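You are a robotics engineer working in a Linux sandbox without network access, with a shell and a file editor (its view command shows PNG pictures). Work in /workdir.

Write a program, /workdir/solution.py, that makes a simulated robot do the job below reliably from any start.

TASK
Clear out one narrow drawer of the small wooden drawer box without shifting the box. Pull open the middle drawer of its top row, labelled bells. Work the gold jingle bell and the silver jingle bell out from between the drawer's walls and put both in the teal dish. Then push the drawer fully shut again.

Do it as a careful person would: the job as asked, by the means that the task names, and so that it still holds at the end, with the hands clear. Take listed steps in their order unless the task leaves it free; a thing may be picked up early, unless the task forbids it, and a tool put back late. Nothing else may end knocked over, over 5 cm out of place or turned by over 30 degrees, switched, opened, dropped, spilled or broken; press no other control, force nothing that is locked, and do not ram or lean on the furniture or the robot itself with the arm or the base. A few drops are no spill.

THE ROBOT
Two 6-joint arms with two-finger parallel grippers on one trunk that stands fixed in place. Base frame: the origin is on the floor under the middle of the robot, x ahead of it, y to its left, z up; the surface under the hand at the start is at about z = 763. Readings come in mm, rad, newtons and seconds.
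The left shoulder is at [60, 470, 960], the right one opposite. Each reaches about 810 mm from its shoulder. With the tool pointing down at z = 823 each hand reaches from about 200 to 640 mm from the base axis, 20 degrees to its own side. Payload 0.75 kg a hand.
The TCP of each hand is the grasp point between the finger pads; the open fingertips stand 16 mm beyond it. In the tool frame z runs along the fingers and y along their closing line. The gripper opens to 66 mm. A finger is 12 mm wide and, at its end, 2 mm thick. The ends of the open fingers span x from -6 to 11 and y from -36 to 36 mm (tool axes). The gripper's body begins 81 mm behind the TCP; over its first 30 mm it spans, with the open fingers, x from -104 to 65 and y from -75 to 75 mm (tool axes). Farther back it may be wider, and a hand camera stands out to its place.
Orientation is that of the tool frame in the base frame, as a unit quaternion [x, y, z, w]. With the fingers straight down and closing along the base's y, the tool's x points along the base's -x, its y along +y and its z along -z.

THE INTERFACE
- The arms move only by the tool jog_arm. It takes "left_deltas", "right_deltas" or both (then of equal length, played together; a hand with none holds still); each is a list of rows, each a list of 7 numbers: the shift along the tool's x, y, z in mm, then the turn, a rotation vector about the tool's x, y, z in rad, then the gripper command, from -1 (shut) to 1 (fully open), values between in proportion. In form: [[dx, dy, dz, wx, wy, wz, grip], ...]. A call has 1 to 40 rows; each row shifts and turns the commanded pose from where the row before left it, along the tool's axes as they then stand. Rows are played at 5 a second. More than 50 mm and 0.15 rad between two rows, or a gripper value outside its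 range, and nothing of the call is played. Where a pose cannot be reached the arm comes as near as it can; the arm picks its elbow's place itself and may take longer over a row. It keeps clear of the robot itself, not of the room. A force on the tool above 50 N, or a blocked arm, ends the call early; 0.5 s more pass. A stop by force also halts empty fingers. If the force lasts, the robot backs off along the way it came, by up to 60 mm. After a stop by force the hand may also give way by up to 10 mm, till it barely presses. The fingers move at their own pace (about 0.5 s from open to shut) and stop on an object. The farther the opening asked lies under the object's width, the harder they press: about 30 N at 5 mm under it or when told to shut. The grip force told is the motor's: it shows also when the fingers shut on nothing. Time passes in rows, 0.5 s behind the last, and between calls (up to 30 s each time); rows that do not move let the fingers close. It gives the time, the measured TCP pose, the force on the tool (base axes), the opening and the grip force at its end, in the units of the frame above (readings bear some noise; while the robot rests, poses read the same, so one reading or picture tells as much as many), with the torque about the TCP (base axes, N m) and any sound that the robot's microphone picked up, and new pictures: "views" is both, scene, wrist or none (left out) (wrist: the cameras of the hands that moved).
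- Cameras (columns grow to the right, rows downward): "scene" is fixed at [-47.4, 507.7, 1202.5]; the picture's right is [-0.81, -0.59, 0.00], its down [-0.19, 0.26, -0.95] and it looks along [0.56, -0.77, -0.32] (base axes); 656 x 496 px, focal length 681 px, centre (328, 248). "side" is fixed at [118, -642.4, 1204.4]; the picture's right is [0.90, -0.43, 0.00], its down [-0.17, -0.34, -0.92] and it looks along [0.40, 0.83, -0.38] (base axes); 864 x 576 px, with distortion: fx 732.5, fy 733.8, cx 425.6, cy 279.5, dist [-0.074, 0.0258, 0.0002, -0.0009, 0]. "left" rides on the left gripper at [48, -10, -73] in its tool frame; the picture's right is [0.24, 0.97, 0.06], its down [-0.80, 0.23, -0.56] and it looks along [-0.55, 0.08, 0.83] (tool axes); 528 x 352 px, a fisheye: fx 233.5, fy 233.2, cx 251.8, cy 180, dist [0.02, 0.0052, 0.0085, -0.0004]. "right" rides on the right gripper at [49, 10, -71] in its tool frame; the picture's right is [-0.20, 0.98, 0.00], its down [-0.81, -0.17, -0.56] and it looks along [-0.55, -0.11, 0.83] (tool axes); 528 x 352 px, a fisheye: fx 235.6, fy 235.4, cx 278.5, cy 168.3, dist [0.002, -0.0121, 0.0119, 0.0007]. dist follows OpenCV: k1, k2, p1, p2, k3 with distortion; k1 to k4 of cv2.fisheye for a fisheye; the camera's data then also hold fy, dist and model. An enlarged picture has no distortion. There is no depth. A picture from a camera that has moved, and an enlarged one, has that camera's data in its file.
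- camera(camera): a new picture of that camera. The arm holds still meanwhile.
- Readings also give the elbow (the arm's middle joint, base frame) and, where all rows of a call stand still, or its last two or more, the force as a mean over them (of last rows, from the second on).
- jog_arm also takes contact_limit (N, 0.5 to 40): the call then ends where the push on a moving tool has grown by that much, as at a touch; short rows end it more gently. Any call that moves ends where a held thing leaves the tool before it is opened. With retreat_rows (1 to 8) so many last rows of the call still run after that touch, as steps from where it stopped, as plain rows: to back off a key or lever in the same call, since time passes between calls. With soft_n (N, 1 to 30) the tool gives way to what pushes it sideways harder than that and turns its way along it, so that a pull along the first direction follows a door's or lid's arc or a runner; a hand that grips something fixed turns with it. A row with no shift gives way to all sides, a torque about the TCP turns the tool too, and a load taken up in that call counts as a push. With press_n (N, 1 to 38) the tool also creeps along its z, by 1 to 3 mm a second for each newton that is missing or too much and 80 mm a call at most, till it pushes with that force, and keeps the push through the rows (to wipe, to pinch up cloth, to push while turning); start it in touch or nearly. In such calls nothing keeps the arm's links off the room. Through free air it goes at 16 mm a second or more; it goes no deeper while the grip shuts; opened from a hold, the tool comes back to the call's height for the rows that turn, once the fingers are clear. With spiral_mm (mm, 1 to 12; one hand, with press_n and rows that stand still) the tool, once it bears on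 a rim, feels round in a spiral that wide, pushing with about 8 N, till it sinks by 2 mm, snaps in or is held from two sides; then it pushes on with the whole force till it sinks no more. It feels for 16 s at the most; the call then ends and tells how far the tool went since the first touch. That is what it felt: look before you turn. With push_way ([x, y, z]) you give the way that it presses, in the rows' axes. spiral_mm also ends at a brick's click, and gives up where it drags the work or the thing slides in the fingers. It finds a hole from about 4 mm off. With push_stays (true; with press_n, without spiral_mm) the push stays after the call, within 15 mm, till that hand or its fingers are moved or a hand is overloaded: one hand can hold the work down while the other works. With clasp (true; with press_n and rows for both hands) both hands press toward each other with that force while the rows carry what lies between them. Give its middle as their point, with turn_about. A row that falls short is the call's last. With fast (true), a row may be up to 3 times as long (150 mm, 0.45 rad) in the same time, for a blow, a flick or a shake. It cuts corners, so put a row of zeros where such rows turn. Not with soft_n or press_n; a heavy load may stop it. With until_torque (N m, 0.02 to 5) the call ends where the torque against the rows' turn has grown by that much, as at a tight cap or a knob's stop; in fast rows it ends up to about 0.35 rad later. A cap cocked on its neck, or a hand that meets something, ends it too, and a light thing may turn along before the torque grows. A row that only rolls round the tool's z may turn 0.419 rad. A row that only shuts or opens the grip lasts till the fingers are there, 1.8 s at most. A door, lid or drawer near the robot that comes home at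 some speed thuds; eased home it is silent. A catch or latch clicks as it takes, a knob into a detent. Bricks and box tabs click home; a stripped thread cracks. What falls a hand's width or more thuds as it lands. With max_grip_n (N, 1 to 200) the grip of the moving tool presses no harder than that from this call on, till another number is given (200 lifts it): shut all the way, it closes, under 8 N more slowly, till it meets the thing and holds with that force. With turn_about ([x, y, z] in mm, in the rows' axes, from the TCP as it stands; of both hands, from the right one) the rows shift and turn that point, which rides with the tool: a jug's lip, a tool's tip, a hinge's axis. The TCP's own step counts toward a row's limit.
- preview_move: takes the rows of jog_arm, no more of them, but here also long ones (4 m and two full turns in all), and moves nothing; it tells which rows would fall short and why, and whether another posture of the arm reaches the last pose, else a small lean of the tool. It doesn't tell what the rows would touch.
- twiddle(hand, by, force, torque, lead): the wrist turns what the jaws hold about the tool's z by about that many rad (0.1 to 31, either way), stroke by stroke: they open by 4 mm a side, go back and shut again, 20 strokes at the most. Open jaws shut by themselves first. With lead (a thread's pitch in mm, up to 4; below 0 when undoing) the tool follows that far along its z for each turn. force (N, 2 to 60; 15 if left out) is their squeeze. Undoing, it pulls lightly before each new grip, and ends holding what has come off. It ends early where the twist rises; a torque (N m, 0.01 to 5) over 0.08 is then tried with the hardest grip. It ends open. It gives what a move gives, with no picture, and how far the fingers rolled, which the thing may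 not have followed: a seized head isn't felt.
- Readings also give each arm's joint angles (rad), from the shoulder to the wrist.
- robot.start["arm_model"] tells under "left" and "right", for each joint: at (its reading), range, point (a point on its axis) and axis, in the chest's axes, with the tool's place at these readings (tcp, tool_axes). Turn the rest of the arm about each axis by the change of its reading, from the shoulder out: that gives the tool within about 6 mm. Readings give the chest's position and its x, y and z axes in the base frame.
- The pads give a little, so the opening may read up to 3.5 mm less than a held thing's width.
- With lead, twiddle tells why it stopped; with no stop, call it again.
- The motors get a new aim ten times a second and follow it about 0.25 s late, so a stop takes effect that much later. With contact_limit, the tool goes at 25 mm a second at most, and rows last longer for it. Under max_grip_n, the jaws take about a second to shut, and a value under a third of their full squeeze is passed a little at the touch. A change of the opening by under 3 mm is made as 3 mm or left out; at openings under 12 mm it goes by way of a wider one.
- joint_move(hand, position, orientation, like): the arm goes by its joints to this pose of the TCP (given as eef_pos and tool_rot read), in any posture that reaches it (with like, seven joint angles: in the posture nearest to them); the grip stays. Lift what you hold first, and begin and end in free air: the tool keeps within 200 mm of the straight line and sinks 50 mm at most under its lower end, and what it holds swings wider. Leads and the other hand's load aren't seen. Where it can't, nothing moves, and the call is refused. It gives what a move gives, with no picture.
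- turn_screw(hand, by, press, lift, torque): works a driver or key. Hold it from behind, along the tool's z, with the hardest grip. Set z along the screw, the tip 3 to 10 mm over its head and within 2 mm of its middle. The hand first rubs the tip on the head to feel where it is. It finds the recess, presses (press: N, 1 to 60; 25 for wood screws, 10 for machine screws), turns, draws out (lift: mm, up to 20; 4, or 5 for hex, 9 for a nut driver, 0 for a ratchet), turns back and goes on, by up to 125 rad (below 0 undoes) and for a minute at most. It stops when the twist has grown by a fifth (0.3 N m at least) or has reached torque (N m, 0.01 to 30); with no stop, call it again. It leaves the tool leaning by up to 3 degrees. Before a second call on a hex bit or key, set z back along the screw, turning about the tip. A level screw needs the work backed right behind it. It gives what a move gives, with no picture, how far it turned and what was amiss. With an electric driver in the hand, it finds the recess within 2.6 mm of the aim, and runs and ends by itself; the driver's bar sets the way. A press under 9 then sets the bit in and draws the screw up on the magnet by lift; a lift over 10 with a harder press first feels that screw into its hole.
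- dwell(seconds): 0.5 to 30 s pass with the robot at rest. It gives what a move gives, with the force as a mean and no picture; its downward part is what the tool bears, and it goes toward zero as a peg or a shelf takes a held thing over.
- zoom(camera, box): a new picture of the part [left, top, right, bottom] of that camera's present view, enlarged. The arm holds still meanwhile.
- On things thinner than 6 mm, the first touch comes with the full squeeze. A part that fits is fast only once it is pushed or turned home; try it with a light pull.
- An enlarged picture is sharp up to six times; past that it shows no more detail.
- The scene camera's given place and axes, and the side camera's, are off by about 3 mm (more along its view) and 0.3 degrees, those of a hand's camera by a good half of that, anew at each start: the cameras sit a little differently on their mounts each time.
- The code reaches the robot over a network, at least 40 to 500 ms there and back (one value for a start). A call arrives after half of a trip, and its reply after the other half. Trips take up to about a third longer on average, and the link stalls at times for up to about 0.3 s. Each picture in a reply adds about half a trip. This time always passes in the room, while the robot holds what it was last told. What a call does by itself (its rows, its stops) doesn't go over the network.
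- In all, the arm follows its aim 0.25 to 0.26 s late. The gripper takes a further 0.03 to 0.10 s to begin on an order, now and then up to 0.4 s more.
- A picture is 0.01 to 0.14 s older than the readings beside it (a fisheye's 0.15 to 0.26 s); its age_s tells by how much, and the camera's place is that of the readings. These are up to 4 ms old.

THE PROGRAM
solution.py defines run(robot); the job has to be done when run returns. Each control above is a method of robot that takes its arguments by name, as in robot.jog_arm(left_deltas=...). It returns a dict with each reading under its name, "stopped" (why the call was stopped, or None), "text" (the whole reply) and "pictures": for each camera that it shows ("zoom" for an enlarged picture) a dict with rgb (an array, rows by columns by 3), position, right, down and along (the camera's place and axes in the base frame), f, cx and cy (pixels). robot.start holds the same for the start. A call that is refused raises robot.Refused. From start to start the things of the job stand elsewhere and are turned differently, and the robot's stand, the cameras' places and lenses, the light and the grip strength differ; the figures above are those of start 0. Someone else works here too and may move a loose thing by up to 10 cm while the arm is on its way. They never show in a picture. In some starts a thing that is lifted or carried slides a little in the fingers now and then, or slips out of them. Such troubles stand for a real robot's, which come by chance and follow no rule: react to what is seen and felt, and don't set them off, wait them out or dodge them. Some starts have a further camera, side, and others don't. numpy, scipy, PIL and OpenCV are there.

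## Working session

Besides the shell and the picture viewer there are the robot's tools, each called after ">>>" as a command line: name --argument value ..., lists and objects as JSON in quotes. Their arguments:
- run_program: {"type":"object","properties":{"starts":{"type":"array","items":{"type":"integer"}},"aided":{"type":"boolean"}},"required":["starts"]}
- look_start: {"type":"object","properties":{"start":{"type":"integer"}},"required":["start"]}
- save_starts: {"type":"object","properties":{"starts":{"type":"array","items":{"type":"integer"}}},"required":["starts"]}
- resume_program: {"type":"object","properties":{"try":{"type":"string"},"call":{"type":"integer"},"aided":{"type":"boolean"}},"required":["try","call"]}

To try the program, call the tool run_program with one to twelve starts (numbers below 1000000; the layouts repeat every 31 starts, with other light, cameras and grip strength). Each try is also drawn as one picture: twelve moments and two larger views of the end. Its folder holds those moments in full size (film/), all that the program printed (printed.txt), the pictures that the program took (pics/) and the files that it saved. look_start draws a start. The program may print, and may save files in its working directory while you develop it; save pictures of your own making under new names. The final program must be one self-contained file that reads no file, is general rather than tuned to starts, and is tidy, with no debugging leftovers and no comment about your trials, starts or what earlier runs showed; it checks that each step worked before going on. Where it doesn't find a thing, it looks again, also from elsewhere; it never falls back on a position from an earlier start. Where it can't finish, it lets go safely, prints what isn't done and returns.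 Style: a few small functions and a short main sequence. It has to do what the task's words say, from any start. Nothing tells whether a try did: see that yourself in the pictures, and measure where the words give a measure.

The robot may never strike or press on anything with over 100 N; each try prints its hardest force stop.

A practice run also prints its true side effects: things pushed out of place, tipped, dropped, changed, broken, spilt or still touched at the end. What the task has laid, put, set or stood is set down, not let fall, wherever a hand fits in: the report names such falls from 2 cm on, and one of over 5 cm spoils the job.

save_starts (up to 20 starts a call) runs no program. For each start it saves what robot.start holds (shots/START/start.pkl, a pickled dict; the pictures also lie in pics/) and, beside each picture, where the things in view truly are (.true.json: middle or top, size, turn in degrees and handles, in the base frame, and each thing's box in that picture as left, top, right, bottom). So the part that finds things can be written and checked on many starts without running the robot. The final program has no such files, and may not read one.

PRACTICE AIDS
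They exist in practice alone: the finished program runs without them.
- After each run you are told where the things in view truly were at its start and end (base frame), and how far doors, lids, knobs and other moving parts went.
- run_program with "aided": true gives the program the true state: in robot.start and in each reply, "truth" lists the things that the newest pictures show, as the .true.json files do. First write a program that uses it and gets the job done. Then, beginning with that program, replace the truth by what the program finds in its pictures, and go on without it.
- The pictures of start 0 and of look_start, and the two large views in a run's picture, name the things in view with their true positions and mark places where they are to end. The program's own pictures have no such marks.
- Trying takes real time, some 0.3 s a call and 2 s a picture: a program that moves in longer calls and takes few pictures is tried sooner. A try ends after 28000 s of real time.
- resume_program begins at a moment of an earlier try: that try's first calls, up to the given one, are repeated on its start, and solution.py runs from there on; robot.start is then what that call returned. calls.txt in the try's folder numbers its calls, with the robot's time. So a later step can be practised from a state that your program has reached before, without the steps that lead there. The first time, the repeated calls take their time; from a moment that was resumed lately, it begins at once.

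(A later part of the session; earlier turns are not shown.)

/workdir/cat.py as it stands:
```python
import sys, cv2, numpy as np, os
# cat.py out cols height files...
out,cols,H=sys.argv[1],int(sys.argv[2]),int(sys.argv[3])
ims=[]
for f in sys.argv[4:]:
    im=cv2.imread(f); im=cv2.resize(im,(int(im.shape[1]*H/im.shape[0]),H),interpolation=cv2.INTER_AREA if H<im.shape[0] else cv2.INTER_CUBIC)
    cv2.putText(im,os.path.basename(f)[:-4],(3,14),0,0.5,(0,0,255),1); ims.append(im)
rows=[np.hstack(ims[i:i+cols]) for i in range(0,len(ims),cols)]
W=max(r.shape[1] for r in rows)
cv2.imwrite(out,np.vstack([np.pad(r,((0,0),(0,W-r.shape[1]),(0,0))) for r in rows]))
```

>>> run_program --starts '[2]' --aided true

```text
start 2: the program ran to its end; ended at 41 s after 32 calls; force stops 0; side effects: none; picture: runs/004_start2/film.png
truly, at the start (base frame, mm): bells drawer middle [544.0, 49.0, 842.0], slid to 0.0 (shut 0.0, open 95.0); sorting dish middle [376.0, -124.0, 770.0], turned -73.0 degrees; small drawer box middle [553.0, 50.0, 822.0], turned -85.0 degrees; buttons drawer middle [536.0, 142.0, 842.0], slid to 0.0 (shut 0.0, open 95.0); foam drawer middle [536.0, 142.0, 781.0], slid to 0.0 (shut 0.0, open 95.0); twine drawer middle [551.0, -44.0, 842.0], slid to 0.0 (shut 0.0, open 95.0); enamel dot backing film middle [449.0, 263.0, 758.0], turned -70.0 degrees; gems drawer middle [544.0, 49.0, 781.0], slid to 0.0 (shut 0.0, open 95.0); spare drawer middle [551.0, -44.0, 781.0], slid to 0.0 (shut 0.0, open 95.0); blue pulpboard tag middle [443.0, 349.0, 758.0], turned -111.0 degrees; cream pulpboard tag middle [404.0, 425.0, 758.0], turned -47.0 degrees; press crank middle [717.0, 209.0, 890.0], turned to 0.0 degrees (shut 0.0, open 1080.0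)
truly, at the end (base frame, mm): bells drawer middle [544.0, 49.0, 842.0], slid to 0.0 (shut 0.0, open 95.0); sorting dish middle [376.0, -124.0, 770.0], turned -73.0 degrees; small drawer box middle [553.0, 50.0, 822.0], turned -85.0 degrees; twine spool middle [527.0, -29.0, 845.0], turned -85.0 degrees; buttons drawer middle [536.0, 142.0, 842.0], slid to 0.0 (shut 0.0, open 95.0); twine drawer middle [551.0, -44.0, 842.0], slid to 0.0 (shut 0.0, open 95.0); gems drawer middle [544.0, 49.0, 781.0], slid to 0.0 (shut 0.0, open 95.0); foam drawer middle [536.0, 142.0, 781.0], slid to 0.0 (shut 0.0, open 95.0); spare drawer middle [551.0, -44.0, 781.0], slid to 0.0 (shut 0.0, open 95.0); enamel dot backing film middle [449.0, 263.0, 758.0], turned -70.0 degrees; blue pulpboard tag middle [443.0, 349.0, 758.0], turned -111.0 degrees; cocoa card middle [574.0, -405.0, 766.0], turned -84.0 degrees; press crank middle [717.0, 209.0, 890.0], turned to 0.0 degrees (shut 0.0, open 1080.0); pull tab middle [603.0, -480.0, 765.0], slid to 0.0 (shut 0.0, open 12.0); cream pulpboard tag middle [404.0, 425.0, 758.0], turned -47.0 degrees
truly, parts that move: bells drawer slides from 0 (shut) to 95 (open) mm: 0 at the start, 0 to 0 on the way, 0 at the end; buttons drawer slides from 0 (shut) to 95 (open) mm: 0 at the start, 0 to 0 on the way, 0 at the end; foam drawer slides from 0 (shut) to 95 (open) mm: 0 at the start, 0 to 0 on the way, 0 at the end; twine drawer slides from 0 (shut) to 95 (open) mm: 0 at the start, 0 to 0 on the way, 0 at the end; gems drawer slides from 0 (shut) to 95 (open) mm: 0 at the start, 0 to 0 on the way, 0 at the end; spare drawer slides from 0 (shut) to 95 (open) mm: 0 at the start, 0 to 0 on the way, 0 at the end; press crank turns from 0 (shut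) to 1080 (open) degrees: 0 at the start, 0 to 0 on the way, 0 at the end; stamp press lid turns from 0 (shut) to 186 (open) degrees: -1.2 at the start, -1.2 to -1.2 on the way, -1.2 at the end
t 3.9 left cmd [ 300.  350. 1050.] err [ 2.2 -2.6 -1.1] rot [-0.3  0.1 -0.2] F [10.5, -5.8, 2.9] gap 0.0 19.6 None
t 6.3 right cmd [ 350.  -200.  1031.7] err [ 0.5  1.6 -4.4] rot [-0.3  0.6 -0. ] F [10.7, 10.3, 6.5] gap 65.9 0.1 None
t 10.9 right cmd [ 350.  -200.  1031.7] err [ 0.8  1.1 -4.9] rot [-0.3  0.8 -0.2] F [11.6, 10.6, 6.3] gap 65.9 0.0 None
t 13.0 right cmd [ 350.  -200.  1031.7] err [ 0.8  1.1 -4.9] rot [-0.3  0.8 -0.2] F [8.7, 9.6, 3.5] gap 33.1 0.1 None
t 15.2 right cmd [ 350.  -200.  1031.7] err [ 0.9  0.9 -5. ] rot [-0.3  0.8 -0.2] F [8.9, 9.4, 3.2] gap 0.0 19.1 None
t 19.6 right cmd [ 280. -350. 1050.] err [ 2.6  1.5 -1.9] rot [0.3 0.3 0.5] F [10.6, 6.9, 4.4] gap 0.0 19.3 None
t 23.4 left cmd [380.  43. 932.] err [0.1 2.1 2.2] rot [-0.   0.1  0.1] F [-5.4, 14.8, 0.7] gap 0.0 19.6 None
t 26.1 left cmd [380.  43. 902.] err [ 1.3 -0.2  5.4] rot [-0.6 -0.2  0.3] F [0.0, 5.3, 2.8] gap 0.0 19.4 None
t 29.4 left cmd [380. 123. 902.] err [ 0.1 -1.3 -6.5] rot [0.7 0.  0.4] F [5.3, -11.6, -4.7] gap 0.0 19.3 None
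t 33.4 left cmd [380.  -7. 902.] err [0.7 0.9 3. ] rot [-0.3 -0.5 -0.1] F [-6.4, 23.1, -0.4] gap 0.0 19.8 None
t 36.9 left cmd [410.  43. 932.] err [ -0.9  -0.8 -14.2] rot [1.1 0.4 0.2] F [12.0, -19.8, 0.3] gap 0.0 19.4 None
t 40.0 left cmd [320.  43. 962.] err [  1.9  -1.1 -10.5] rot [0.9 0.3 0.3] F [6.0, -16.2, -1.1] gap 0.0 19.7 None
```

```bash
cd /workdir; P=runs/004_start2/pics; ls $P/*zoom.png; Z=($P/*zoom.png); python3 cat.py v/a.png 3 496 ${Z[0]} ${Z[2]} ${Z[3]} ${Z[4]} ${Z[5]} ${Z[7]}
```

```text
runs/004_start2/pics/001_zoom.png
runs/004_start2/pics/002_zoom.png
runs/004_start2/pics/003_zoom.png
runs/004_start2/pics/004_zoom.png
runs/004_start2/pics/008_zoom.png
runs/004_start2/pics/010_zoom.png
runs/004_start2/pics/013_zoom.png
runs/004_start2/pics/015_zoom.png
runs/004_start2/pics/019_zoom.png
runs/004_start2/pics/020_zoom.png
runs/004_start2/pics/023_zoom.png
runs/004_start2/pics/024_zoom.png
runs/004_start2/pics/026_zoom.png
runs/004_start2/pics/027_zoom.png
runs/004_start2/pics/030_zoom.png
runs/004_start2/pics/031_zoom.png
runs/004_start2/pics/033_zoom.png
runs/004_start2/pics/034_zoom.png
runs/004_start2/pics/037_zoom.png
runs/004_start2/pics/038_zoom.png
```

View /workdir/v/a.png

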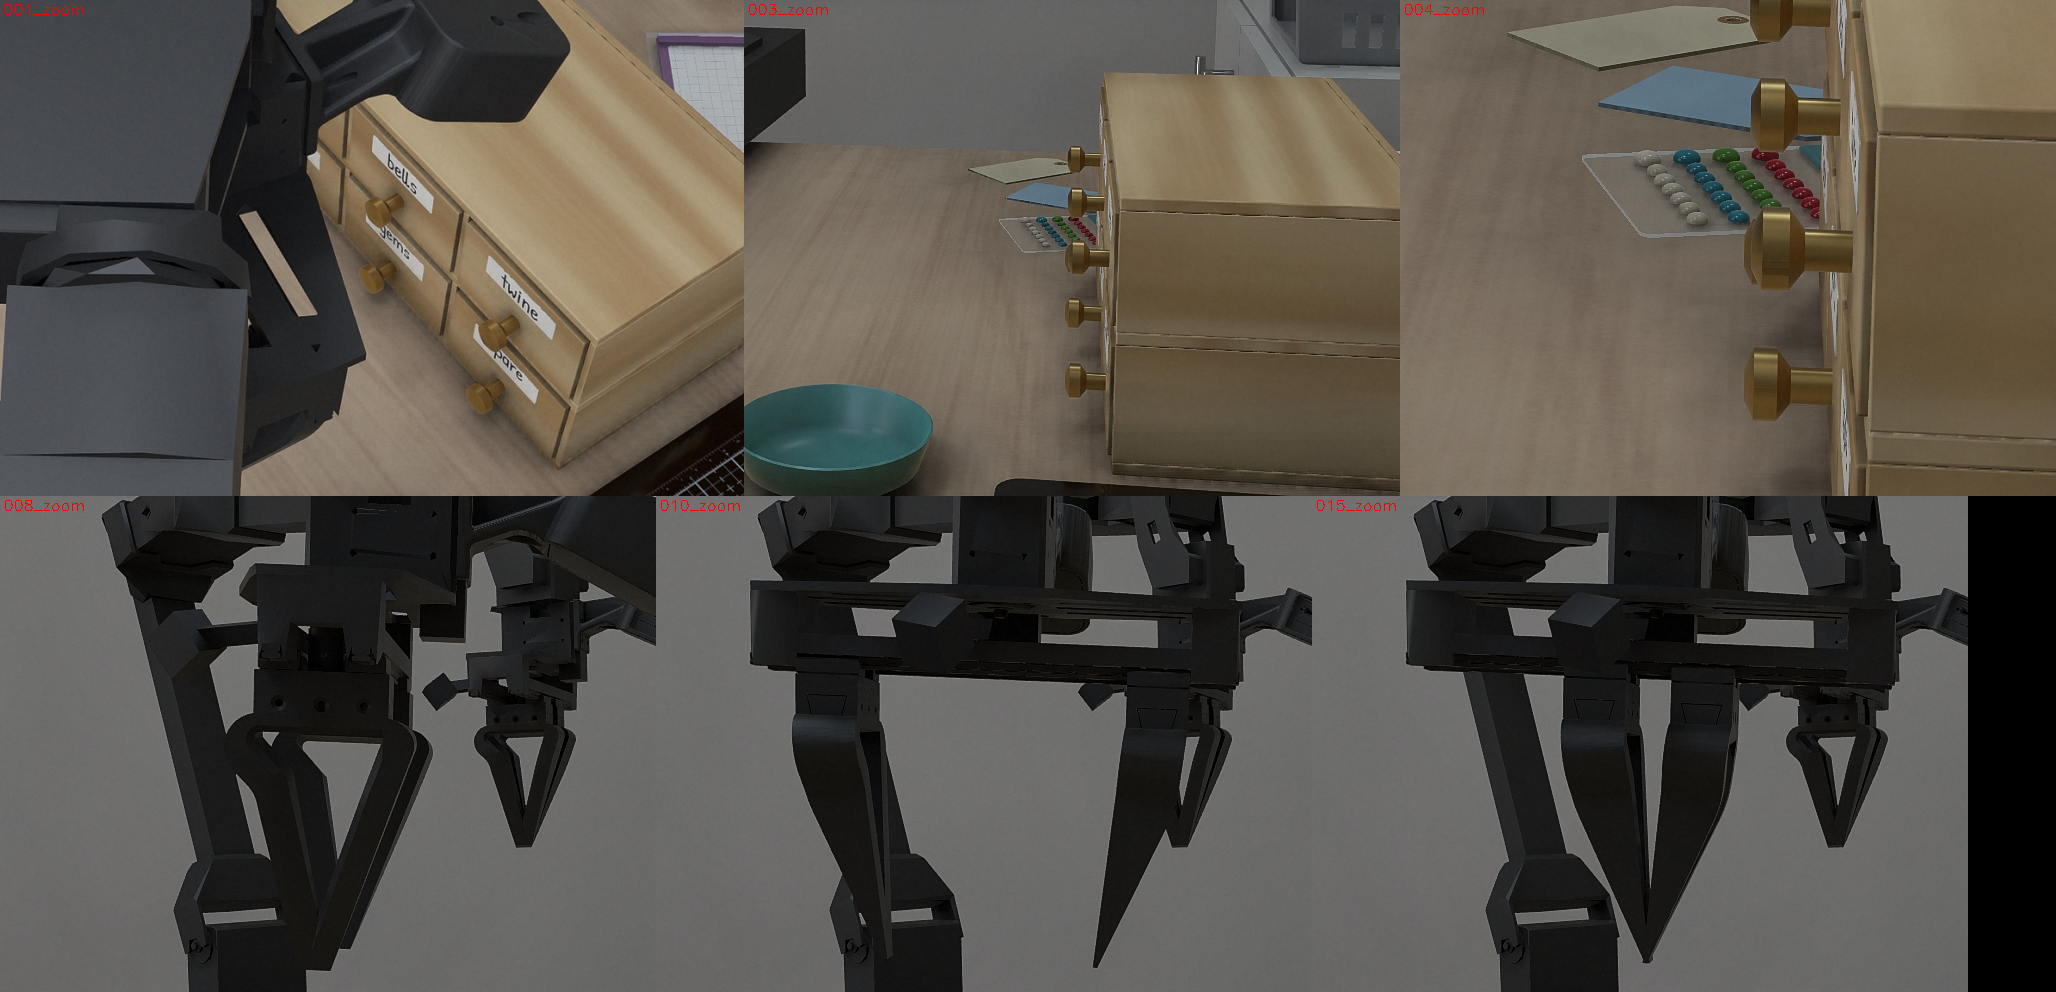

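```bash
cd /workdir; P=runs/004_start2/pics; Z=($P/*zoom.png); python3 cat.py v/a.png 4 440 ${Z[8]} ${Z[9]} ${Z[10]} ${Z[11]} ${Z[12]} ${Z[14]} ${Z[16]} ${Z[18]}
```

```text
(no output)
```

View /workdir/v/a.png

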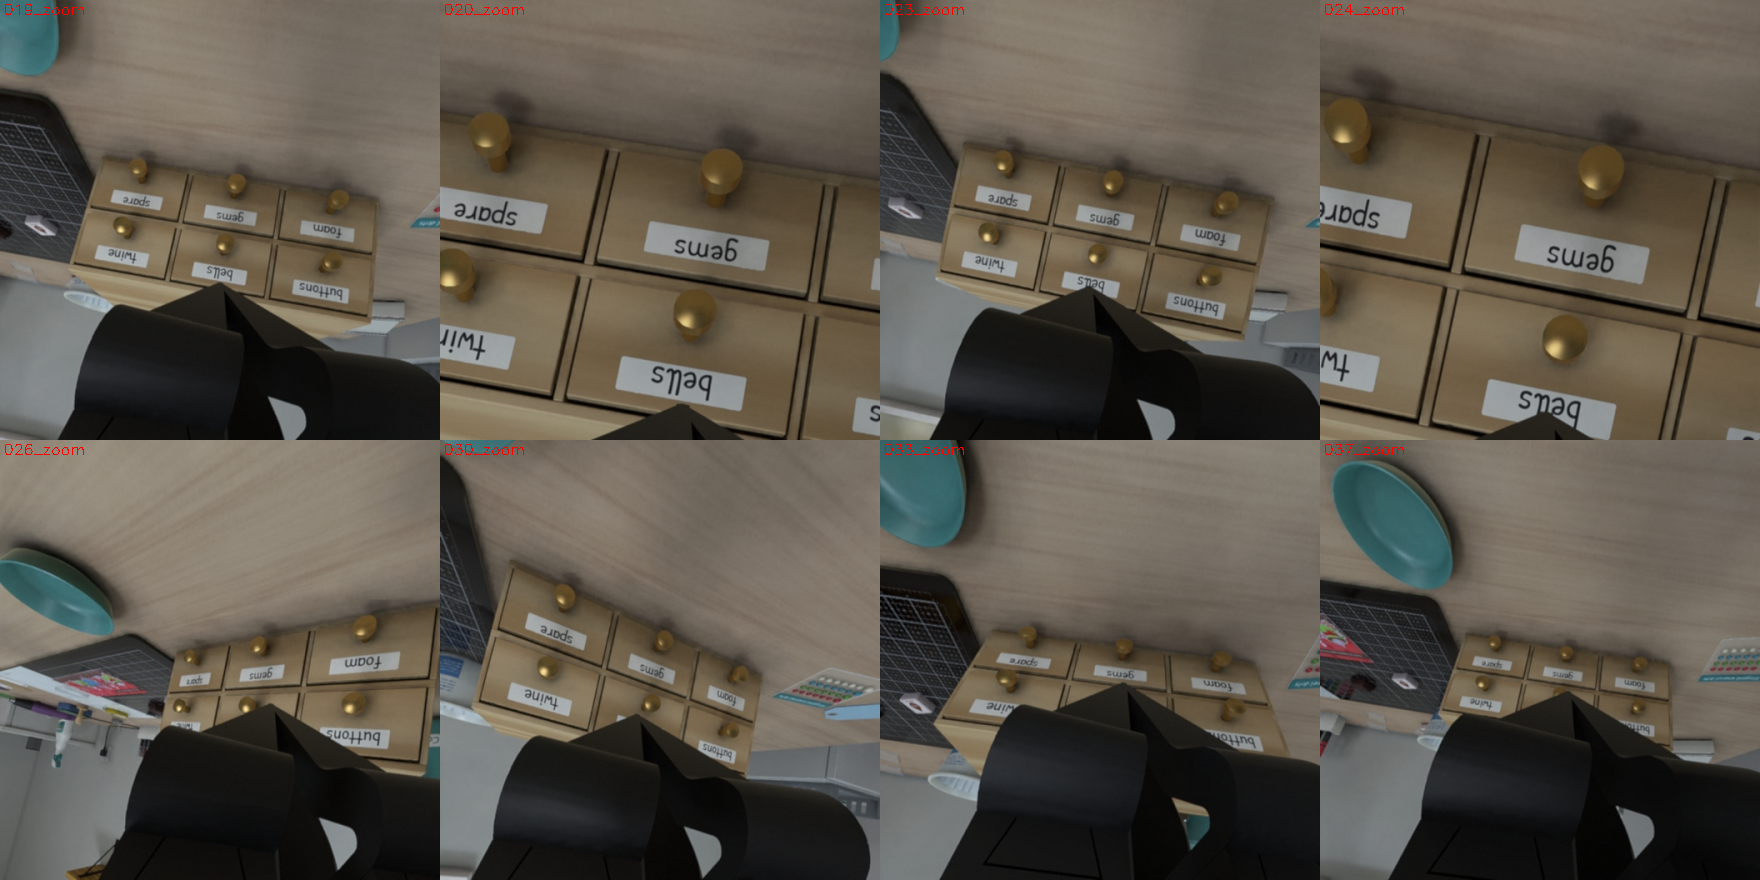

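```bash
cd /workdir; cat > dev/vis0.py <<'E'
import numpy as np, cv2
from scipy.spatial.transform import Rotation as Rot
from scipy.optimize import least_squares
from scipy.ndimage import map_coordinates

def pose(R,p):
    T=np.eye(4); T[:3,:3]=R; T[:3,3]=p; return T
def apply(T,P): return np.asarray(P,float)@T[:3,:3].T+T[:3,3]
def nudge(v): return pose(Rot.from_rotvec(v[3:6]).as_matrix(),v[:3])
inv=np.linalg.inv
def unit(v): return v/np.linalg.norm(v,axis=-1,keepdims=True)

class View:
    def __init__(s,pic):
        s.rgb=pic['rgb']; s.f=np.array([pic['f'],pic.get('fy',pic['f'])]); s.c=np.array([pic['cx'],pic['cy']])-0.5
        s.model=pic.get('model'); s.k=pic.get('dist')
        s.T=pose(Rot.from_matrix(np.array([pic['right'],pic['down'],pic['along']]).T).as_matrix(),pic['position'])
        s.ang=np.linspace(0,1.5 if s.model!='radial' else 0.9,1500)
        t=s.ang;k=s.k
        if s.model=='fisheye': s.rad=t*(1+k[0]*t**2+k[1]*t**4+k[2]*t**6+k[3]*t**8)
        else:
            r=np.tan(t); s.rad=r if k is None else r*(1+k[0]*r**2+k[1]*r**4+k[4]*r**6)
        s.rad=np.maximum.accumulate(s.rad)
    def px(s,X):
        r=np.hypot(X[...,0],X[...,1])+1e-9
        return X[...,:2]*(np.interp(np.arctan2(r,X[...,2]),s.ang,s.rad)/r)[...,None]*s.f+s.c
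    def ray(s,u):
        u=(np.asarray(u,float)-s.c)/s.f; r=np.hypot(u[...,0],u[...,1])+1e-9; t=np.interp(r,s.rad,s.ang)
        return np.concatenate([u*(np.sin(t)/r)[...,None],np.cos(t)[...,None]],-1)
    def sample(s,img,X):
        u=s.px(X); return map_coordinates(img,[u[...,1],u[...,0]],order=1,cval=np.nan)

LABEL=np.array([50.,15.]); LZ=17.
def slots(py=93,pz=61): return np.array([[0,y,LZ-z] for z in (0,pz) for y in (py,0,-py)],float)
SLOTS=slots()
def blobs(view):
    im=cv2.GaussianBlur(view.rgb.astype(np.float32),(0,0),0.8)
    pale=np.log((im[...,2]+8)/(im[...,0]+8))
    out=[]
    for th in np.arange(-0.7,0.15,0.05):
        m=((pale>th)&(cv2.morphologyEx(im[...,2],cv2.MORPH_CLOSE,np.ones((3,3)))>45)).astype(np.uint8)
        for c in cv2.findContours(m,cv2.RETR_LIST,cv2.CHAIN_APPROX_NONE)[0]:
            a=-cv2.contourArea(c,True)
            if a<25 or a>30000: continue
            h=cv2.convexHull(c)
            if a<0.8*cv2.contourArea(h): continue
            M=cv2.moments(h); u=np.array([M['m10'],M['m01']])/M['m00']
            out.append((view.ray(u),view.ray(h[:,0]+0.5*unit(h[:,0]-u))))
    return out
def find_box(view,yaws=(0,-15,15,-30,30)):
    B=blobs(view); best=(0,None,None)
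    for yaw in yaws:
        R=view.T[:3,:3].T@Rot.from_euler('z',yaw,degrees=True).as_matrix()
        C=[]
        for c,h in B:
            h=h@R
            if h[:,0].min()<0.15: continue
            q=(h[:,1:]/h[:,:1]).astype(np.float32); M=cv2.moments(q*1000)
            w,hh=np.sqrt(12*np.array([M['mu20'],M['mu02']])/M['m00'])/1000
            if not 2.2<w/hh<5 or abs(M['mu11'])>0.6*np.sqrt(M['mu20']*M['mu02']): continue
            C.append([M['m10']/M['m00']/1000,M['m01']/M['m00']/1000,LABEL[0]/w])
        C=np.array(C).reshape(-1,3)
        for y,z,d in C:
            for s in SLOTS:
                t=d*np.array([1,y,z])-s
                e=np.linalg.norm((SLOTS+t)[:,None,1:]-C[None,:,:2]*d,axis=2)+60*np.abs(np.log(C[:,2]/d))
                sc=np.clip(1-(e.min(1)/30)**2,0,1)
                if sc.sum()>best[0]: best=(sc.sum(),pose(R,R@t),(sc>0,unit(np.c_[np.ones(6),C[e.argmin(1),:2]])@R.T))
    if best[1] is None: return best
    ok,rays=best[2]; T=best[1]
    f=lambda v: np.r_[(unit(apply(T@nudge(v),SLOTS[ok]))-rays[ok]).ravel()/0.004,v[3:]/[0.06,0.06,0.2],v[:3]/100]
    return best[0],T@nudge(least_squares(f,np.zeros(6),loss='soft_l1').x),ok
def label_edges(size=LABEL,S=SLOTS):
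    w,h=np.array(size)/2
    P=[[0,y*w,s*h] for y in np.linspace(-.88,.88,10) for s in (1,-1)]+[[0,s*w,z*h] for z in np.linspace(-.6,.6,4) for s in (1,-1)]
    N=[[0,0,s] for y in range(10) for s in (1,-1)]+[[0,s,0] for z in range(4) for s in (1,-1)]
    return (S[:,None]+np.array(P)).reshape(-1,3),np.tile(np.array(N,float),(len(S),1))
def measure(view,T,P,N,reach):
    img=view.rgb[...,2].astype(np.float32)
    u=view.px(apply(T,P)); t=unit(view.px(apply(T,P+np.cross(N,[1,0,0])))-u); n=np.c_[-t[:,1],t[:,0]]
    n*=np.sign(np.sum(n*(view.px(apply(T,P+N))-u),1))[:,None]
    s=np.arange(-reach-1,reach+1.01,0.25)
    q=u[:,None,None]+s[None,:,None,None]*n[:,None,None]+np.array([-1,0,1])[None,None,:,None]*t[:,None,None]
    v=map_coordinates(img,[q[...,1],q[...,0]],order=1,cval=0).mean(2)
    g=v[:,:-8]-v[:,8:]; i=g.argmax(1); k=np.arange(len(P))
    ok=(g[k,i]>0.12*v[k,i])&(g[k,i]>8)&(i>0)&(i<g.shape[1]-1)
    w=np.clip(g-0.7*g[k,i][:,None],0,None)*(np.abs(np.arange(g.shape[1])-i[:,None])<=6)+1e-9
    off=(w*s[4:-4]).sum(1)/w.sum(1)
    return u+off[:,None]*n,n,ok
def refine(view,T):
    P,N=label_edges()
    for reach in (4,2.5,2):
        u,n,ok=measure(view,T,P,N,reach)
        f=lambda v: np.r_[np.sum((view.px(apply(T@nudge(v),P[ok]))-u[ok])*n[ok],1)/0.3,v/[30,30,30,.1,.1,.1]]
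        r=least_squares(f,np.zeros(6),loss='cauchy'); T=T@nudge(r.x)
    return T,np.sum(np.abs(r.fun[:-6])<2),np.median(np.abs(r.fun[:-6]))*0.3
E
cat > t1.py <<'E'
import sys,pickle; sys.path.insert(0,'dev')
from vis0 import *
np.set_printoptions(suppress=True,precision=2,linewidth=200)
data=[]
for run in ['003_start0','004_start2']:
    L=pickle.load(open(f'runs/{run}/log.pkl','rb'))
    t={x['name']:x for x in L[0][2]['truth']}
    d=np.array(t['buttons drawer']['centre'])-t['twine drawer']['centre']; yaw=np.arctan2(-d[0],d[1])
    Rb=Rot.from_euler('z',yaw).as_matrix(); Tb=pose(Rb,np.array(t['bells drawer']['handles'][0])+Rb@[15,0,0])
    for i,(n,k,r) in enumerate(L):
        for c,p in r.get('pictures',{}).items():
            v=View(p); sc,T,ok=find_box(v)
            if sc<2.5: print(i,c,'none',sc); continue
            T,n_,med=refine(v,T); E=inv(Tb)@v.T@T
            cam=Tb@inv(T)
            print(i,c,k.get('camera'),round(sc,1),ok*1,n_,round(med,2),'box err',E[:3,3],np.degrees(Rot.from_matrix(E[:3,:3]).as_rotvec()),'cam true-read',cam[:3,3]-v.T[:3,3])
            if c=='zoom' and n_>80: data.append((v,T))
size=LABEL.copy(); pz=61
for it in range(3):
    P,N=label_edges(size,slots(93,pz)); M=[measure(v,T,P,N,3) for v,T in data]
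    def f(x):
        P,N=label_edges(x[:2],slots(93,x[2]))
        return np.concatenate([np.sum((v.px(apply(T@nudge(x[3+6*i:]),P[ok]))-u[ok])*n[ok],1)/0.3 for i,((v,T),(u,n,ok)) in enumerate(zip(data,M))])
    r=least_squares(f,np.r_[size,pz,np.zeros(6*len(data))],loss='cauchy'); size,pz=r.x[:2],r.x[2]
    data=[(v,T@nudge(r.x[3+6*i:])) for i,(v,T) in enumerate(data)]
    print(size,pz,np.median(np.abs(r.fun))*.3)
pickle.dump(data,open('v/data.pkl','wb'))
ims=[]
for v,T in data[:8]:
    Y,Z=np.meshgrid(np.arange(150,-150,-0.33),np.arange(50,-95,-0.33)); u=v.px(apply(T,np.stack([0*Y,Y,Z],-1))).astype(np.float32)
    ims.append(cv2.remap(v.rgb,u[...,0],u[...,1],cv2.INTER_CUBIC))
cv2.imwrite('v/a.png',np.vstack([np.hstack(ims[i:i+2]) for i in (2,4)])[...,::-1])
E
python3 t1.py
```

```text
0 scene None 4.0 [1 1 0 1 1 0] 123 0.12 box err [ -0.65 -94.97   2.15] [-0.38 -0.11 -0.53] cam true-read [-6.96 87.21  2.84]
0 right none 1.9996142505528332
0 left none 2.459421866430801
0 side None 5.9 [1 1 1 1 1 1] 168 0.12 box err [-0.16  3.87  3.94] [ 0.14 -0.1   0.35] cam true-read [-3.18 -0.45 -1.57]
1 zoom none 1.2921599383972118
9 left left 4.2 [0 1 1 1 1 1] 37 0.68 box err [-19.77  84.37   5.02] [-1.39 -0.21 13.49] cam true-read [  7.03 -34.87  -5.67]
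10 zoom left 4.0 [0 1 1 1 1 1] 28 0.62 box err [-17.79  85.47   6.  ] [-1.17 -0.55 12.05] cam true-read [  6.86 -40.83  -5.17]
11 zoom left 3.9 [1 1 0 1 1 0] 115 0.1 box err [-0.84 -3.77  8.85] [-1.26 -1.58  1.36] cam true-read [ 4.54  6.41 -2.37]
12 scene none 1.0
12 left None 5.9 [1 1 1 1 1 1] 168 0.11 box err [  3.33 -10.26  11.23] [-1.59 -2.85  0.17] cam true-read [ 1.89  7.84 -1.64]
13 scene none 1.0
13 left None 5.8 [1 1 1 1 1 1] 168 0.12 box err [ -2.98 -10.5    8.33] [-1.96 -1.27  0.26] cam true-read [ 5.16  7.81 -4.08]
14 zoom left 5.9 [1 1 1 1 1 1] 150 0.2 box err [ -3.18 -10.2    8.43] [-1.99 -1.35  0.11] cam true-read [ 5.53  6.97 -3.94]
0 scene none 1.0
0 right none 1.9115736967664876
0 left None 3.5 [1 1 0 1 1 0] 85 0.22 box err [ 0.9  20.86 -7.16] [2.23 1.94 1.95] cam true-read [-7.83 -3.78 -2.21]
0 side None 3.5 [1 1 0 1 1 0] 100 0.14 box err [  3.47 -90.33   6.7 ] [ 0.13 -0.2   0.16] cam true-read [-9.33 92.46 -4.73]
1 zoom side 2.9 [1 1 0 1 0 0] 100 0.11 box err [  3.4  -90.32   6.86] [ 0.16 -0.31  0.19] cam true-read [-8.07 93.12 -4.  ]
2 zoom none 1.0
3 zoom none 1.0
4 zoom none 1.0
7 zoom none 1.0
9 zoom none 1.0
11 zoom none 1.0
13 zoom none 1.0
15 left None 5.4 [1 1 1 1 1 1] 168 0.12 box err [13.31 18.24  1.2 ] [ 1.12 -0.75  3.65] cam true-read [-12.11  -4.21   1.62]
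16 zoom left 5.3 [1 1 1 1 1 1] 168 0.2 box err [13.31 18.6   1.39] [ 1.06 -0.72  3.46] cam true-read [-12.1   -5.36   1.32]
17 zoom left 2.9 [1 1 0 1 1 0] 51 0.21 box err [ 37.21 -73.98  -9.91] [-0.07  8.96  1.12] cam true-read [-57.98  73.98 -26.51]
18 left None 5.6 [1 1 1 1 1 1] 164 0.14 box err [15.68 17.99  4.03] [ 0.74 -1.7   3.71] cam true-read [-14.02  -5.02   2.18]
19 zoom left 5.5 [1 1 1 1 1 1] 126 0.17 box err [16.17 17.44  5.81] [ 0.41 -1.34  3.42] cam true-read [-14.88  -5.93  -0.94]
20 zoom left 2.7 [1 0 0 1 1 0] 56 0.03 box err [ 21.65 -75.45   5.41] [ 0.38 -1.34  3.37] cam true-read [-22.35  86.58  -1.08]
21 left None 4.7 [1 0 1 1 1 1] 117 0.16 box err [24.26 12.4   6.19] [-0.06 -1.41  3.34] cam true-read [-15.91  -2.34  -1.27]
22 zoom left 4.6 [1 0 1 1 1 1] 106 0.12 box err [24.59 12.53  6.37] [-0.01 -1.33  3.32] cam true-read [-16.36  -2.48  -1.8 ]
23 zoom left 2.8 [0 1 0 1 1 0] 53 0.06 box err [ 28.19 -81.57   5.47] [-0.28 -5.17  2.73] cam true-read [-19.26  89.31  13.21]
24 left None 4.5 [1 0 1 1 1 1] 140 0.17 box err [ 9.2  18.42  3.59] [ 0.97 -0.98  3.73] cam true-read [-13.33  -5.44   1.26]
25 zoom left 4.4 [1 0 1 1 1 1] 131 0.24 box err [ 8.91 18.55  3.87] [ 1.03 -0.96  3.6 ] cam true-read [-12.85  -5.92   1.03]
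26 zoom none 1.878210811148143
27 left None 3.2 [1 0 0 1 1 1] 119 0.12 box err [ 5.82 15.43 -3.18] [2.12 0.83 2.97] cam true-read [-8.23 -3.47  1.53]
28 zoom left 2.8 [1 0 0 1 1 1] 119 0.13 box err [ 5.94 15.83 -3.02] [1.99 0.89 2.82] cam true-read [-8.38 -4.57  1.23]
29 zoom none 1.0
30 left None 4.3 [1 0 1 1 1 1] 122 0.13 box err [10.87 22.13 -1.03] [ 1.55 -0.58  3.31] cam true-read [-9.7  -4.39  3.87]
31 zoom left 4.3 [1 0 1 1 1 1] 127 0.1 box err [10.98 22.51 -0.69] [ 1.62 -0.4   3.34] cam true-read [-10.26  -4.54   2.78]
32 zoom left 2.9 [0 1 0 1 1 0] 49 0.21 box err [ 15.39 -70.3   -3.13] [ 1.29 -1.26  3.14] cam true-read [-14.71  86.65   6.88]
[50.12 14.45] 60.76553741538159 0.0586125650128699
[50.12 14.46] 60.766642387219086 0.05632225533265159
[50.12 14.46] 60.766628790707564 0.056227779110450654
```

```bash
cd /workdir; cat > t2.py <<'E'
import sys,pickle,json,glob,os; sys.path.insert(0,'dev')
from vis0 import *
import vis0
np.set_printoptions(suppress=True,precision=2,linewidth=200)
A=[]
for s in range(31):
    t={}
    for f in glob.glob(f'shots/{s}/pics/*.true.json'):
        for x in json.load(open(f))['things']: t[x['name']]=x
    try:
        c=lambda n:np.array(t[n]['centre'])
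        d=c('buttons drawer')-c('twine drawer'); ex=np.array([d[1],-d[0],0])/np.linalg.norm(d)
        k=np.array(t['bells drawer']['handles'][0])
        A.append([np.linalg.norm(d)/2,(c('bells drawer')-c('gems drawer'))[2],k[2]-t['small drawer box']['foot_top_z'][0],t['small drawer box']['foot_top_z'][1]-k[2],(c('small drawer box')-k)@ex,(c('bells drawer')-k)@ex,c('bells drawer')[2]-k[2]])
    except KeyError: pass
print(np.mean(A,0),np.std(A,0))
L=pickle.load(open(f'runs/004_start2/log.pkl','rb'))
ims=[]
for i,j in ((15,17),(18,20),(27,29),(24,26)):
    v0=View(L[i][2]['pictures']['left']); T=refine(v0,find_box(v0)[1])[0]
    v=View(L[j][2]['pictures']['zoom']); T=refine(v,T)[0]
    Y,Z=np.meshgrid(np.arange(60,-60,-0.25),np.arange(50,-95,-0.25)); u=v.px(apply(T,np.stack([0*Y,Y,Z],-1))).astype(np.float32)
    im=cv2.remap(v.rgb,u[...,0],u[...,1],cv2.INTER_CUBIC); im=np.clip(im*1.6,0,255).astype(np.uint8)
    for y in range(-50,60,10):
        for z in range(-90,50,10): cv2.circle(im,((60-y)*4,(50-z)*4),1,(255,0,0) if y and z else (0,0,255),-1)
    ims.append(im); print(inv(T)[:3,3])
cv2.imwrite('v/a.png',np.hstack(ims)[...,::-1])
E
python3 t2.py
```

```text
[93.32 61.   84.89 43.11 83.43 73.67 -0.22] [0.21 0.   0.31 0.31 0.46 0.51 0.42]
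[-200.36   -2.6   114.55]
[-204.89   -5.62   69.87]
[-144.76  -11.28  135.7 ]
[-199.14  -82.65   74.  ]
```

View /workdir/v/a.png

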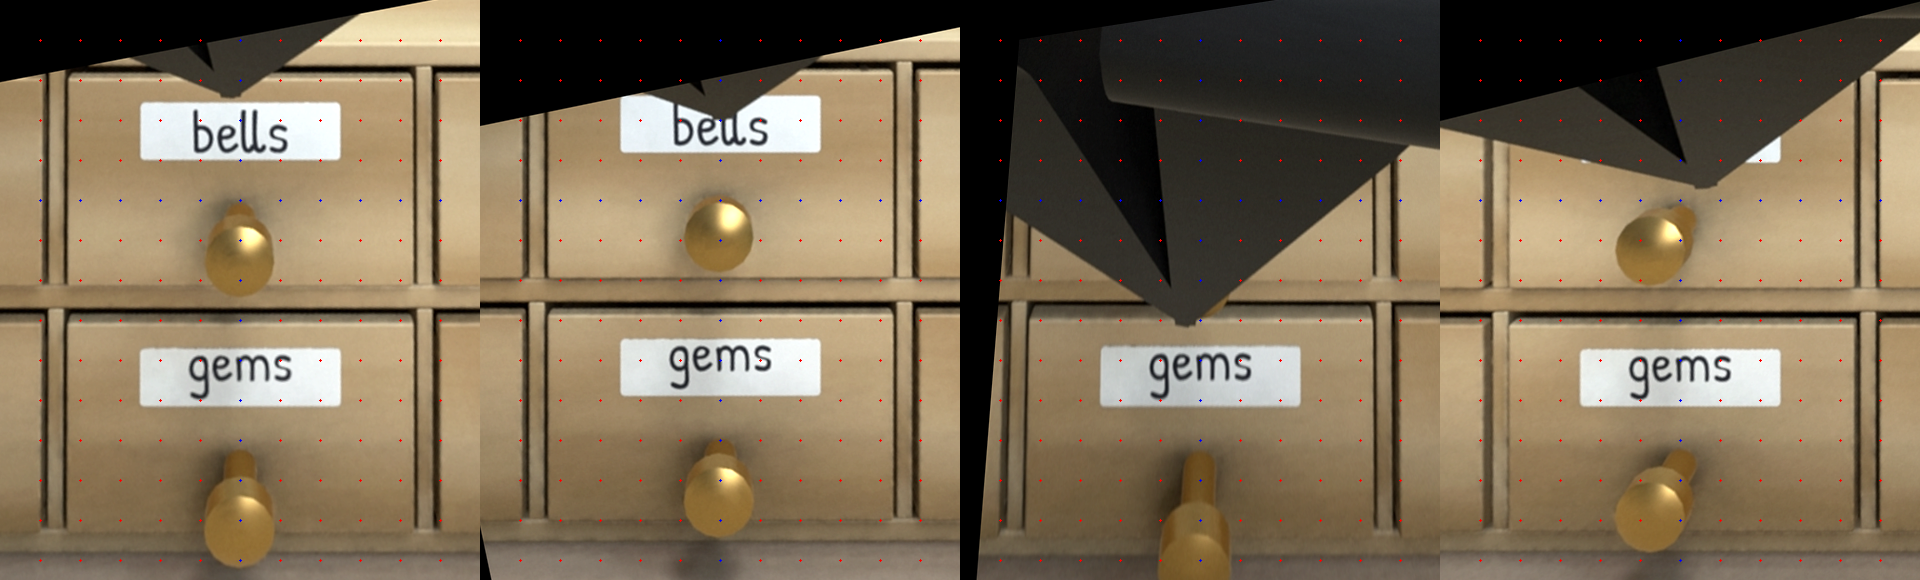

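```bash
cd /workdir; cat > dev/kin0.py <<'E'
class Chain:
    def __init__(s,model,start):
        rng=np.array(model['range']); s.use=rng[:,1]>rng[:,0]; s.range=rng[s.use]
        C=pose(np.array(start['chest axes']).T,start['chest position'])
        s.q0=np.array(model['at'])[s.use]; s.pt=apply(C,model['point'])[s.use]; s.ax=unit((np.array(model['axis'])@C[:3,:3].T)[s.use])
        s.T0=C@pose(Rot.from_matrix(np.array(model['tool_axes']).T).as_matrix(),model['tcp'])
    def fk(s,q):
        T=np.eye(4); ax=[];pt=[]
        for R,p,a in zip(Rot.from_rotvec(s.ax*(q-s.q0)[:,None]).as_matrix(),s.pt,s.ax):
            ax.append(T[:3,:3]@a); pt.append(apply(T,p)); T=T@pose(R,p-R@p)
        T=T@s.T0; ax=np.array(ax)
        return T,np.vstack([np.cross(ax,T[:3,3]-np.array(pt)).T,ax.T])
    def ik(s,G,q):
        W=np.array([1,1,1,200,200,200.])
        for i in range(60):
            T,J=s.fk(q); e=np.r_[G[:3,3]-T[:3,3],Rot.from_matrix(G[:3,:3]@T[:3,:3].T).as_rotvec()]*W
            if np.linalg.norm(e)<0.01: break
            J=J*W[:,None]; d=np.linalg.solve(J.T@J+25*np.eye(6),J.T@e)
            q=np.clip(q+d*min(1,0.3/np.abs(d).max()),*s.range.T)
        return q,np.linalg.norm(e)
E
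cat > t3.py <<'E'
import sys,pickle; sys.path.insert(0,'dev')
from vis0 import *
exec(open('dev/kin0.py').read())
np.set_printoptions(suppress=True,precision=1,linewidth=200)
for run in sys.argv[1:]:
  L=pickle.load(open(f'runs/{run}/log.pkl','rb')); st=L[0][2]
  for h in ('left','right'):
    ch=Chain(st['arm_model'][h],st); rd=lambda r:pose(Rot.from_quat(r[h+'_tool_rot']).as_matrix(),r[h+'_eef_pos'])
    C=rd(st)
    for n,k,r in L:
        if n!='jog_arm' or h+'_deltas' not in k: continue
        for row in k[h+'_deltas']: C=C@nudge(np.array(row[:6],float))
        q=np.array(r[h+'_joint angles'])[ch.use]; T,J=ch.fk(q); qc,e=ch.ik(C,q); q2,_=ch.ik(rd(r),q)
        tau=J.T@np.r_[np.array(r[h+'_ft_force'])/1000,r[h+'_moment']]
        print(h[0],'fk err',T[:3,3]-r[h+'_eef_pos'],'q',(q2*1000).round().astype(int),'cmd-q',(qc-q2)*1000,'tau',np.array2string(tau,precision=2))
E
python3 t3.py 003_start0 004_start2
```

```text
l fk err [ 0.3  0.3 -0.3] q [ 884  177 1371    3 1607  881] cmd-q [ 0.9 -0.6  0.5 -1.5 -1.2  0.9] tau [-0.1   1.18  2.83 -0.12  1.14 -0.01]
l fk err [ 0.3  0.3 -0.4] q [ 884  177 1371    3 1608  881] cmd-q [ 0.9 -0.6  0.8 -1.5 -1.5  0.9] tau [-0.12  1.15  2.57 -0.15  0.97  0.  ]
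l fk err [ 0.3  0.3 -0.4] q [ 884  177 1371    3 1608  881] cmd-q [ 0.9 -0.6  0.8 -1.5 -1.5  0.9] tau [0.22 1.11 2.68 0.05 1.08 0.01]
l fk err [-0.1 -0.2  0.4] q [1074  554 1202 -317 1241 1155] cmd-q [  2.2   9.9  -7.   -7.4 -11.3   6.4] tau [-1.75  2.25  6.77  0.41  4.97  0.03]
l fk err [ 0.5 -0.1  0.4] q [1076  558 1199 -322 1239 1160] cmd-q [  0.6   6.2  -3.7  -2.9 -10.    1.4] tau [-1.53  2.4   6.82  0.5   4.95 -0.02]
l fk err [ 0.5 -0.1  0.4] q [1076  558 1199 -322 1239 1160] cmd-q [  0.6   6.2  -3.7  -2.9 -10.    1.4] tau [-2.31  2.02  6.66  0.21  4.98  0.02]
l fk err [0.2 0.2 0.2] q [1096  576 1304 -822 1018 1472] cmd-q [  2.9  11.   10.6 -17.3 -10.3  10.6] tau [ 0.16 -3.21 -2.45 -0.67 -0.16  0.04]
l fk err [0.4 0.1 0. ] q [1098  577 1311 -841 1012 1484] cmd-q [ 1.  10.4  3.6  1.8 -3.7 -1.8] tau [ 0.33 -2.64 -2.76 -0.69 -0.65  0.04]
l fk err [ 0.2  0.1 -0.1] q [1098  579 1319 -841 1012 1484] cmd-q [-1.   2.   6.9 -0.3 -7.9  1.4] tau [ 1.11 -2.75 -3.72 -0.84 -1.4   0.05]
l fk err [ 0.3 -0.4  0.3] q [1098  579 1326 -842 1010 1485] cmd-q [ -2.7  -4.3  10.5  -1.7 -10.4   2.6] tau [ 1.83 -2.27 -3.78 -0.74 -1.76 -0.02]
l fk err [ 0.2  0.2 -0.4] q [1096  577 1339 -845 1001 1487] cmd-q [-2.4 -8.3  8.2 -0.9 -6.5  2.9] tau [ 1.89 -1.69 -4.02 -0.72 -2.14  0.03]
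l fk err [-0.1 -0.3  0.1] q [1096  579 1347 -847 1000 1491] cmd-q [ -4.1 -16.4  10.5  -0.7  -8.8   2. ] tau [ 1.81 -1.37 -4.55 -0.89 -2.63  0.01]
l fk err [-0.2  0.1 -0.2] q [1094  579 1359 -850  994 1495] cmd-q [ -4.1 -21.7   9.2   0.6  -7.5   0.6] tau [ 2.38 -0.69 -4.51 -0.7  -2.94  0.04]
l fk err [-0.2 -0.4 -0.1] q [1094  579 1359 -851  994 1495] cmd-q [ -2.1 -15.6  -1.8   2.8  -2.9  -2.3] tau [ 0.88  1.03 -0.69  0.1  -0.95  0.04]
l fk err [-0.4 -0.4 -0.4] q [1093  579 1356 -849  994 1494] cmd-q [ 0.5 -9.7 -8.6  3.   0.6 -3.7] tau [-2.14  2.21  4.29  0.84  2.11 -0.  ]
l fk err [ 0.4  0.2 -0. ] q [1095  578 1344 -848  998 1491] cmd-q [ 0.7 -2.9 -8.   4.2  1.  -3.8] tau [-2.26  2.44  5.14  1.01  2.64 -0.03]
l fk err [-0.2 -0.5  0.3] q [1096  579 1335 -846 1003 1491] cmd-q [ 1.9  1.6 -9.4  4.8  0.3 -5.7] tau [-2.24  1.79  5.23  1.03  3.01 -0.01]
l fk err [-0.2 -0.3  0.4] q [1097  580 1323 -844 1009 1486] cmd-q [ 1.9  7.5 -8.   4.1 -1.4 -4.1] tau [-3.55  0.73  5.45  0.75  3.84 -0.02]
l fk err [-0.   0.1  0.3] q [1098  579 1319 -841 1011 1481] cmd-q [ 1.3  6.2 -6.7  3.9  0.8 -3.3] tau [-2.72  1.33  5.59  0.99  3.58 -0.  ]
l fk err [ 0.2 -0.3  0.6] q [1098  578 1320 -840 1012 1478] cmd-q [  1.3   4.2 -10.4   5.7   3.4  -5.2] tau [-2.62  1.22  5.    0.82  3.2  -0.03]
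l fk err [-0.1  0.   0.4] q [1098  579 1312 -837 1018 1472] cmd-q [ 1.1  1.1 -5.9  5.3  0.5 -3.5] tau [-2.57  1.29  5.2   0.89  3.33 -0.02]
l fk err [-0.1  0.2  0. ] q [1098  579 1310 -834 1022 1468] cmd-q [ 1.2 -1.1 -6.5  4.6  0.5 -4. ] tau [-3.19  1.58  5.05  0.73  3.18 -0.04]
l fk err [ 0.  -0.2  0.7] q [1098  579 1310 -835 1022 1466] cmd-q [  1.1  -3.  -10.5   7.4   3.3  -6.6] tau [-1.96  1.93  4.92  0.97  2.78 -0.03]
l fk err [-0.3 -0.1  0.3] q [1097  578 1310 -834 1021 1465] cmd-q [ 1.9  0.  -7.3  4.3  1.5 -1.4] tau [-2.39  1.02  4.6   0.75  3.18 -0.03]
l fk err [-0.3  0.   0.3] q [1098  579 1309 -834 1022 1467] cmd-q [ 1.7  1.5 -2.9  1.7 -3.3  1.7] tau [-1.69 -0.4   1.43  0.07  1.62  0.02]
l fk err [-0.3 -0.   0.2] q [1098  579 1308 -836 1022 1472] cmd-q [ 1.4  3.1  1.1  1.3 -6.8  0.8] tau [-0.49 -1.32 -0.23 -0.12  0.78  0.04]
l fk err [-0.1  0.2 -0. ] q [1098  578 1308 -836 1019 1473] cmd-q [ 1.5  6.3  3.9 -1.  -7.   4.3] tau [-1.07 -1.83 -0.41 -0.32  0.94  0.04]
l fk err [ 0.4  0.1 -0.1] q [1098  578 1310 -838 1013 1480] cmd-q [ 1.1  9.3  5.  -1.3 -5.1  2.7] tau [ 0.1  -2.37 -1.59 -0.47  0.09 -0.  ]
l fk err [-0.   0.1 -0.2] q [1098  583 1307 -838 1015 1479] cmd-q [-1.9  7.   2.4 -0.5 -7.8 -1.5] tau [-0.91 -1.1   1.29  0.2   1.87  0.08]
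l fk err [ 0.1  0.5 -0.1] q [1096  585 1309 -839 1012 1476] cmd-q [-3.9  8.7 -4.9  2.3 -5.8 -3.4] tau [-2.51  0.29  4.45  0.7   3.71  0.03]
l fk err [-0.3 -0.5  0. ] q [1092  587 1308 -840 1011 1474] cmd-q [ -3.3   9.5 -10.1   4.8  -6.   -5.6] tau [-2.7   0.57  5.32  0.86  4.38  0.02]
l fk err [ 0.1  0.1 -0.3] q [1089  592 1300 -838 1012 1468] cmd-q [-4.2  8.3 -7.1  4.  -7.9 -4.6] tau [-2.2   1.23  5.59  1.03  4.16 -0.04]
l fk err [-0.3 -0.2  0.1] q [1085  593 1297 -837 1010 1463] cmd-q [ -3.4  10.2 -10.    4.5  -6.6  -5. ] tau [-2.33  0.74  5.47  0.93  4.35 -0.02]
l fk err [-0.3 -0.5  0.5] q [1085  593 1296 -837 1011 1463] cmd-q [-0.   6.6 -3.7  2.9 -6.1 -0. ] tau [-2.29  0.69  4.31  0.65  3.36 -0.03]
l fk err [ 0.1 -0.1  0.5] q [1086  594 1295 -837 1012 1464] cmd-q [ 2.4  2.8  3.   1.3 -6.3  4.4] tau [-1.02 -0.99  1.1   0.01  1.53 -0.04]
l fk err [-0.  -0.3  0.7] q [1091  594 1296 -837 1011 1469] cmd-q [ 1.4 -0.2  7.7  0.2 -4.5  3.7] tau [ 0.71 -1.94 -2.79 -0.65 -1.24 -0.01]
l fk err [-0.1 -0.   0.2] q [1093  594 1298 -835 1012 1473] cmd-q [ 2.3 -3.6 11.3 -3.  -5.   4.4] tau [ 0.86 -2.7  -3.82 -0.93 -1.67 -0.01]
l fk err [0.6 0.  0.8] q [1097  595 1307 -840 1013 1480] cmd-q [ 1.9 -7.4  8.3  0.7 -5.4  2. ] tau [ 1.07 -2.1  -4.05 -0.86 -2.14  0.05]
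r fk err [ 0.1 -0.2 -0. ] q [ 505 -336 1954    5 1540  502] cmd-q [ -1.8 -13.9   8.8  -9.1   1.    0.5] tau [ 0.14 -0.35 -4.57  0.13 -2.94  0.05]
l fk err [ 0.4 -0.4  0.1] q [ 468 -281 1907    1 1528  461] cmd-q [-0.3 -9.9  5.4 -6.2  5.5  4. ] tau [ 0.08 -0.05 -3.78  0.07 -2.71  0.04]
l fk err [0.3 0.3 0.3] q [1172  468 1534 -888  995 1626] cmd-q [ 2.2  8.5 -5.6 -3.  -0.9  3.2] tau [-2.41 -0.02  3.9   0.84  2.79  0.06]
l fk err [ 0.1 -0.4  0.3] q [ 1218   538  1618 -1177   985  1935] cmd-q [ 1.9  8.   5.1 -3.5 -4.   1.4] tau [-1.4  -1.31  0.39 -0.1   0.79 -0.02]
l fk err [0.5 0.1 0. ] q [  972   218  2154 -1681   349  1988] cmd-q [ -7.1 -21.    6.7   2.5 -14.5  -8.5] tau [ 1.57  1.39 -2.7  -0.31 -0.79  0.08]
l fk err [-0.5 -0.1  0.2] q [1249  860  974 -893 1418 1798] cmd-q [  0.1  11.  -14.4   8.7   7.   -8.9] tau [-4.09  1.27  4.77  0.73  4.35  0.04]
l fk err [ 0.2  0.1 -0.4] q [ 992  619 1167 -317 1198 1084] cmd-q [ -4.3 -27.3   0.9   7.    3.  -10.7] tau [ 1.64 -0.81 -5.59 -0.27 -4.19  0.  ]
l fk err [ 0.4 -0.3  0.5] q [1240  401 1500 -644 1128 1490] cmd-q [  2.8 -26.1   6.8   0.9   1.4  -3.7] tau [ 1.88  0.16 -4.4  -0.47 -3.64 -0.01]
r fk err [ 0.2 -0.1  0.3] q [ 750  141 1503    4 1511  436] cmd-q [ -0.4 -14.1   4.1  -3.4  -2.1  -0.7] tau [ 0.1  -1.2  -4.84  0.03 -2.57 -0.01]
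r fk err [ 0.2 -0.3  0.5] q [  748   141  1504     5  1510 -1135] cmd-q [  2.1 -14.6   3.   -5.6  -1.7  -0.2] tau [-0.09 -1.09 -4.99 -0.03 -2.76  0.03]
r fk err [ 0.2 -0.3  0.5] q [  748   141  1504     5  1510 -1135] cmd-q [  2.1 -14.6   3.   -5.6  -1.7  -0.2] tau [ 0.45 -0.38 -3.75  0.16 -2.42 -0.01]
r fk err [ 0.1 -0.1  0.6] q [  748   141  1505     5  1510 -1135] cmd-q [  2.7 -14.4   2.4  -5.6  -1.3   0.3] tau [ 0.28 -0.26 -3.67  0.14 -2.42  0.04]
r fk err [-0.   0.3  0.4] q [ 493 -345 1965    8 1524  484] cmd-q [  6.1 -11.9   3.7  -8.1   5.8  14.5] tau [ 0.25 -0.37 -4.39  0.14 -2.89 -0.01]
```

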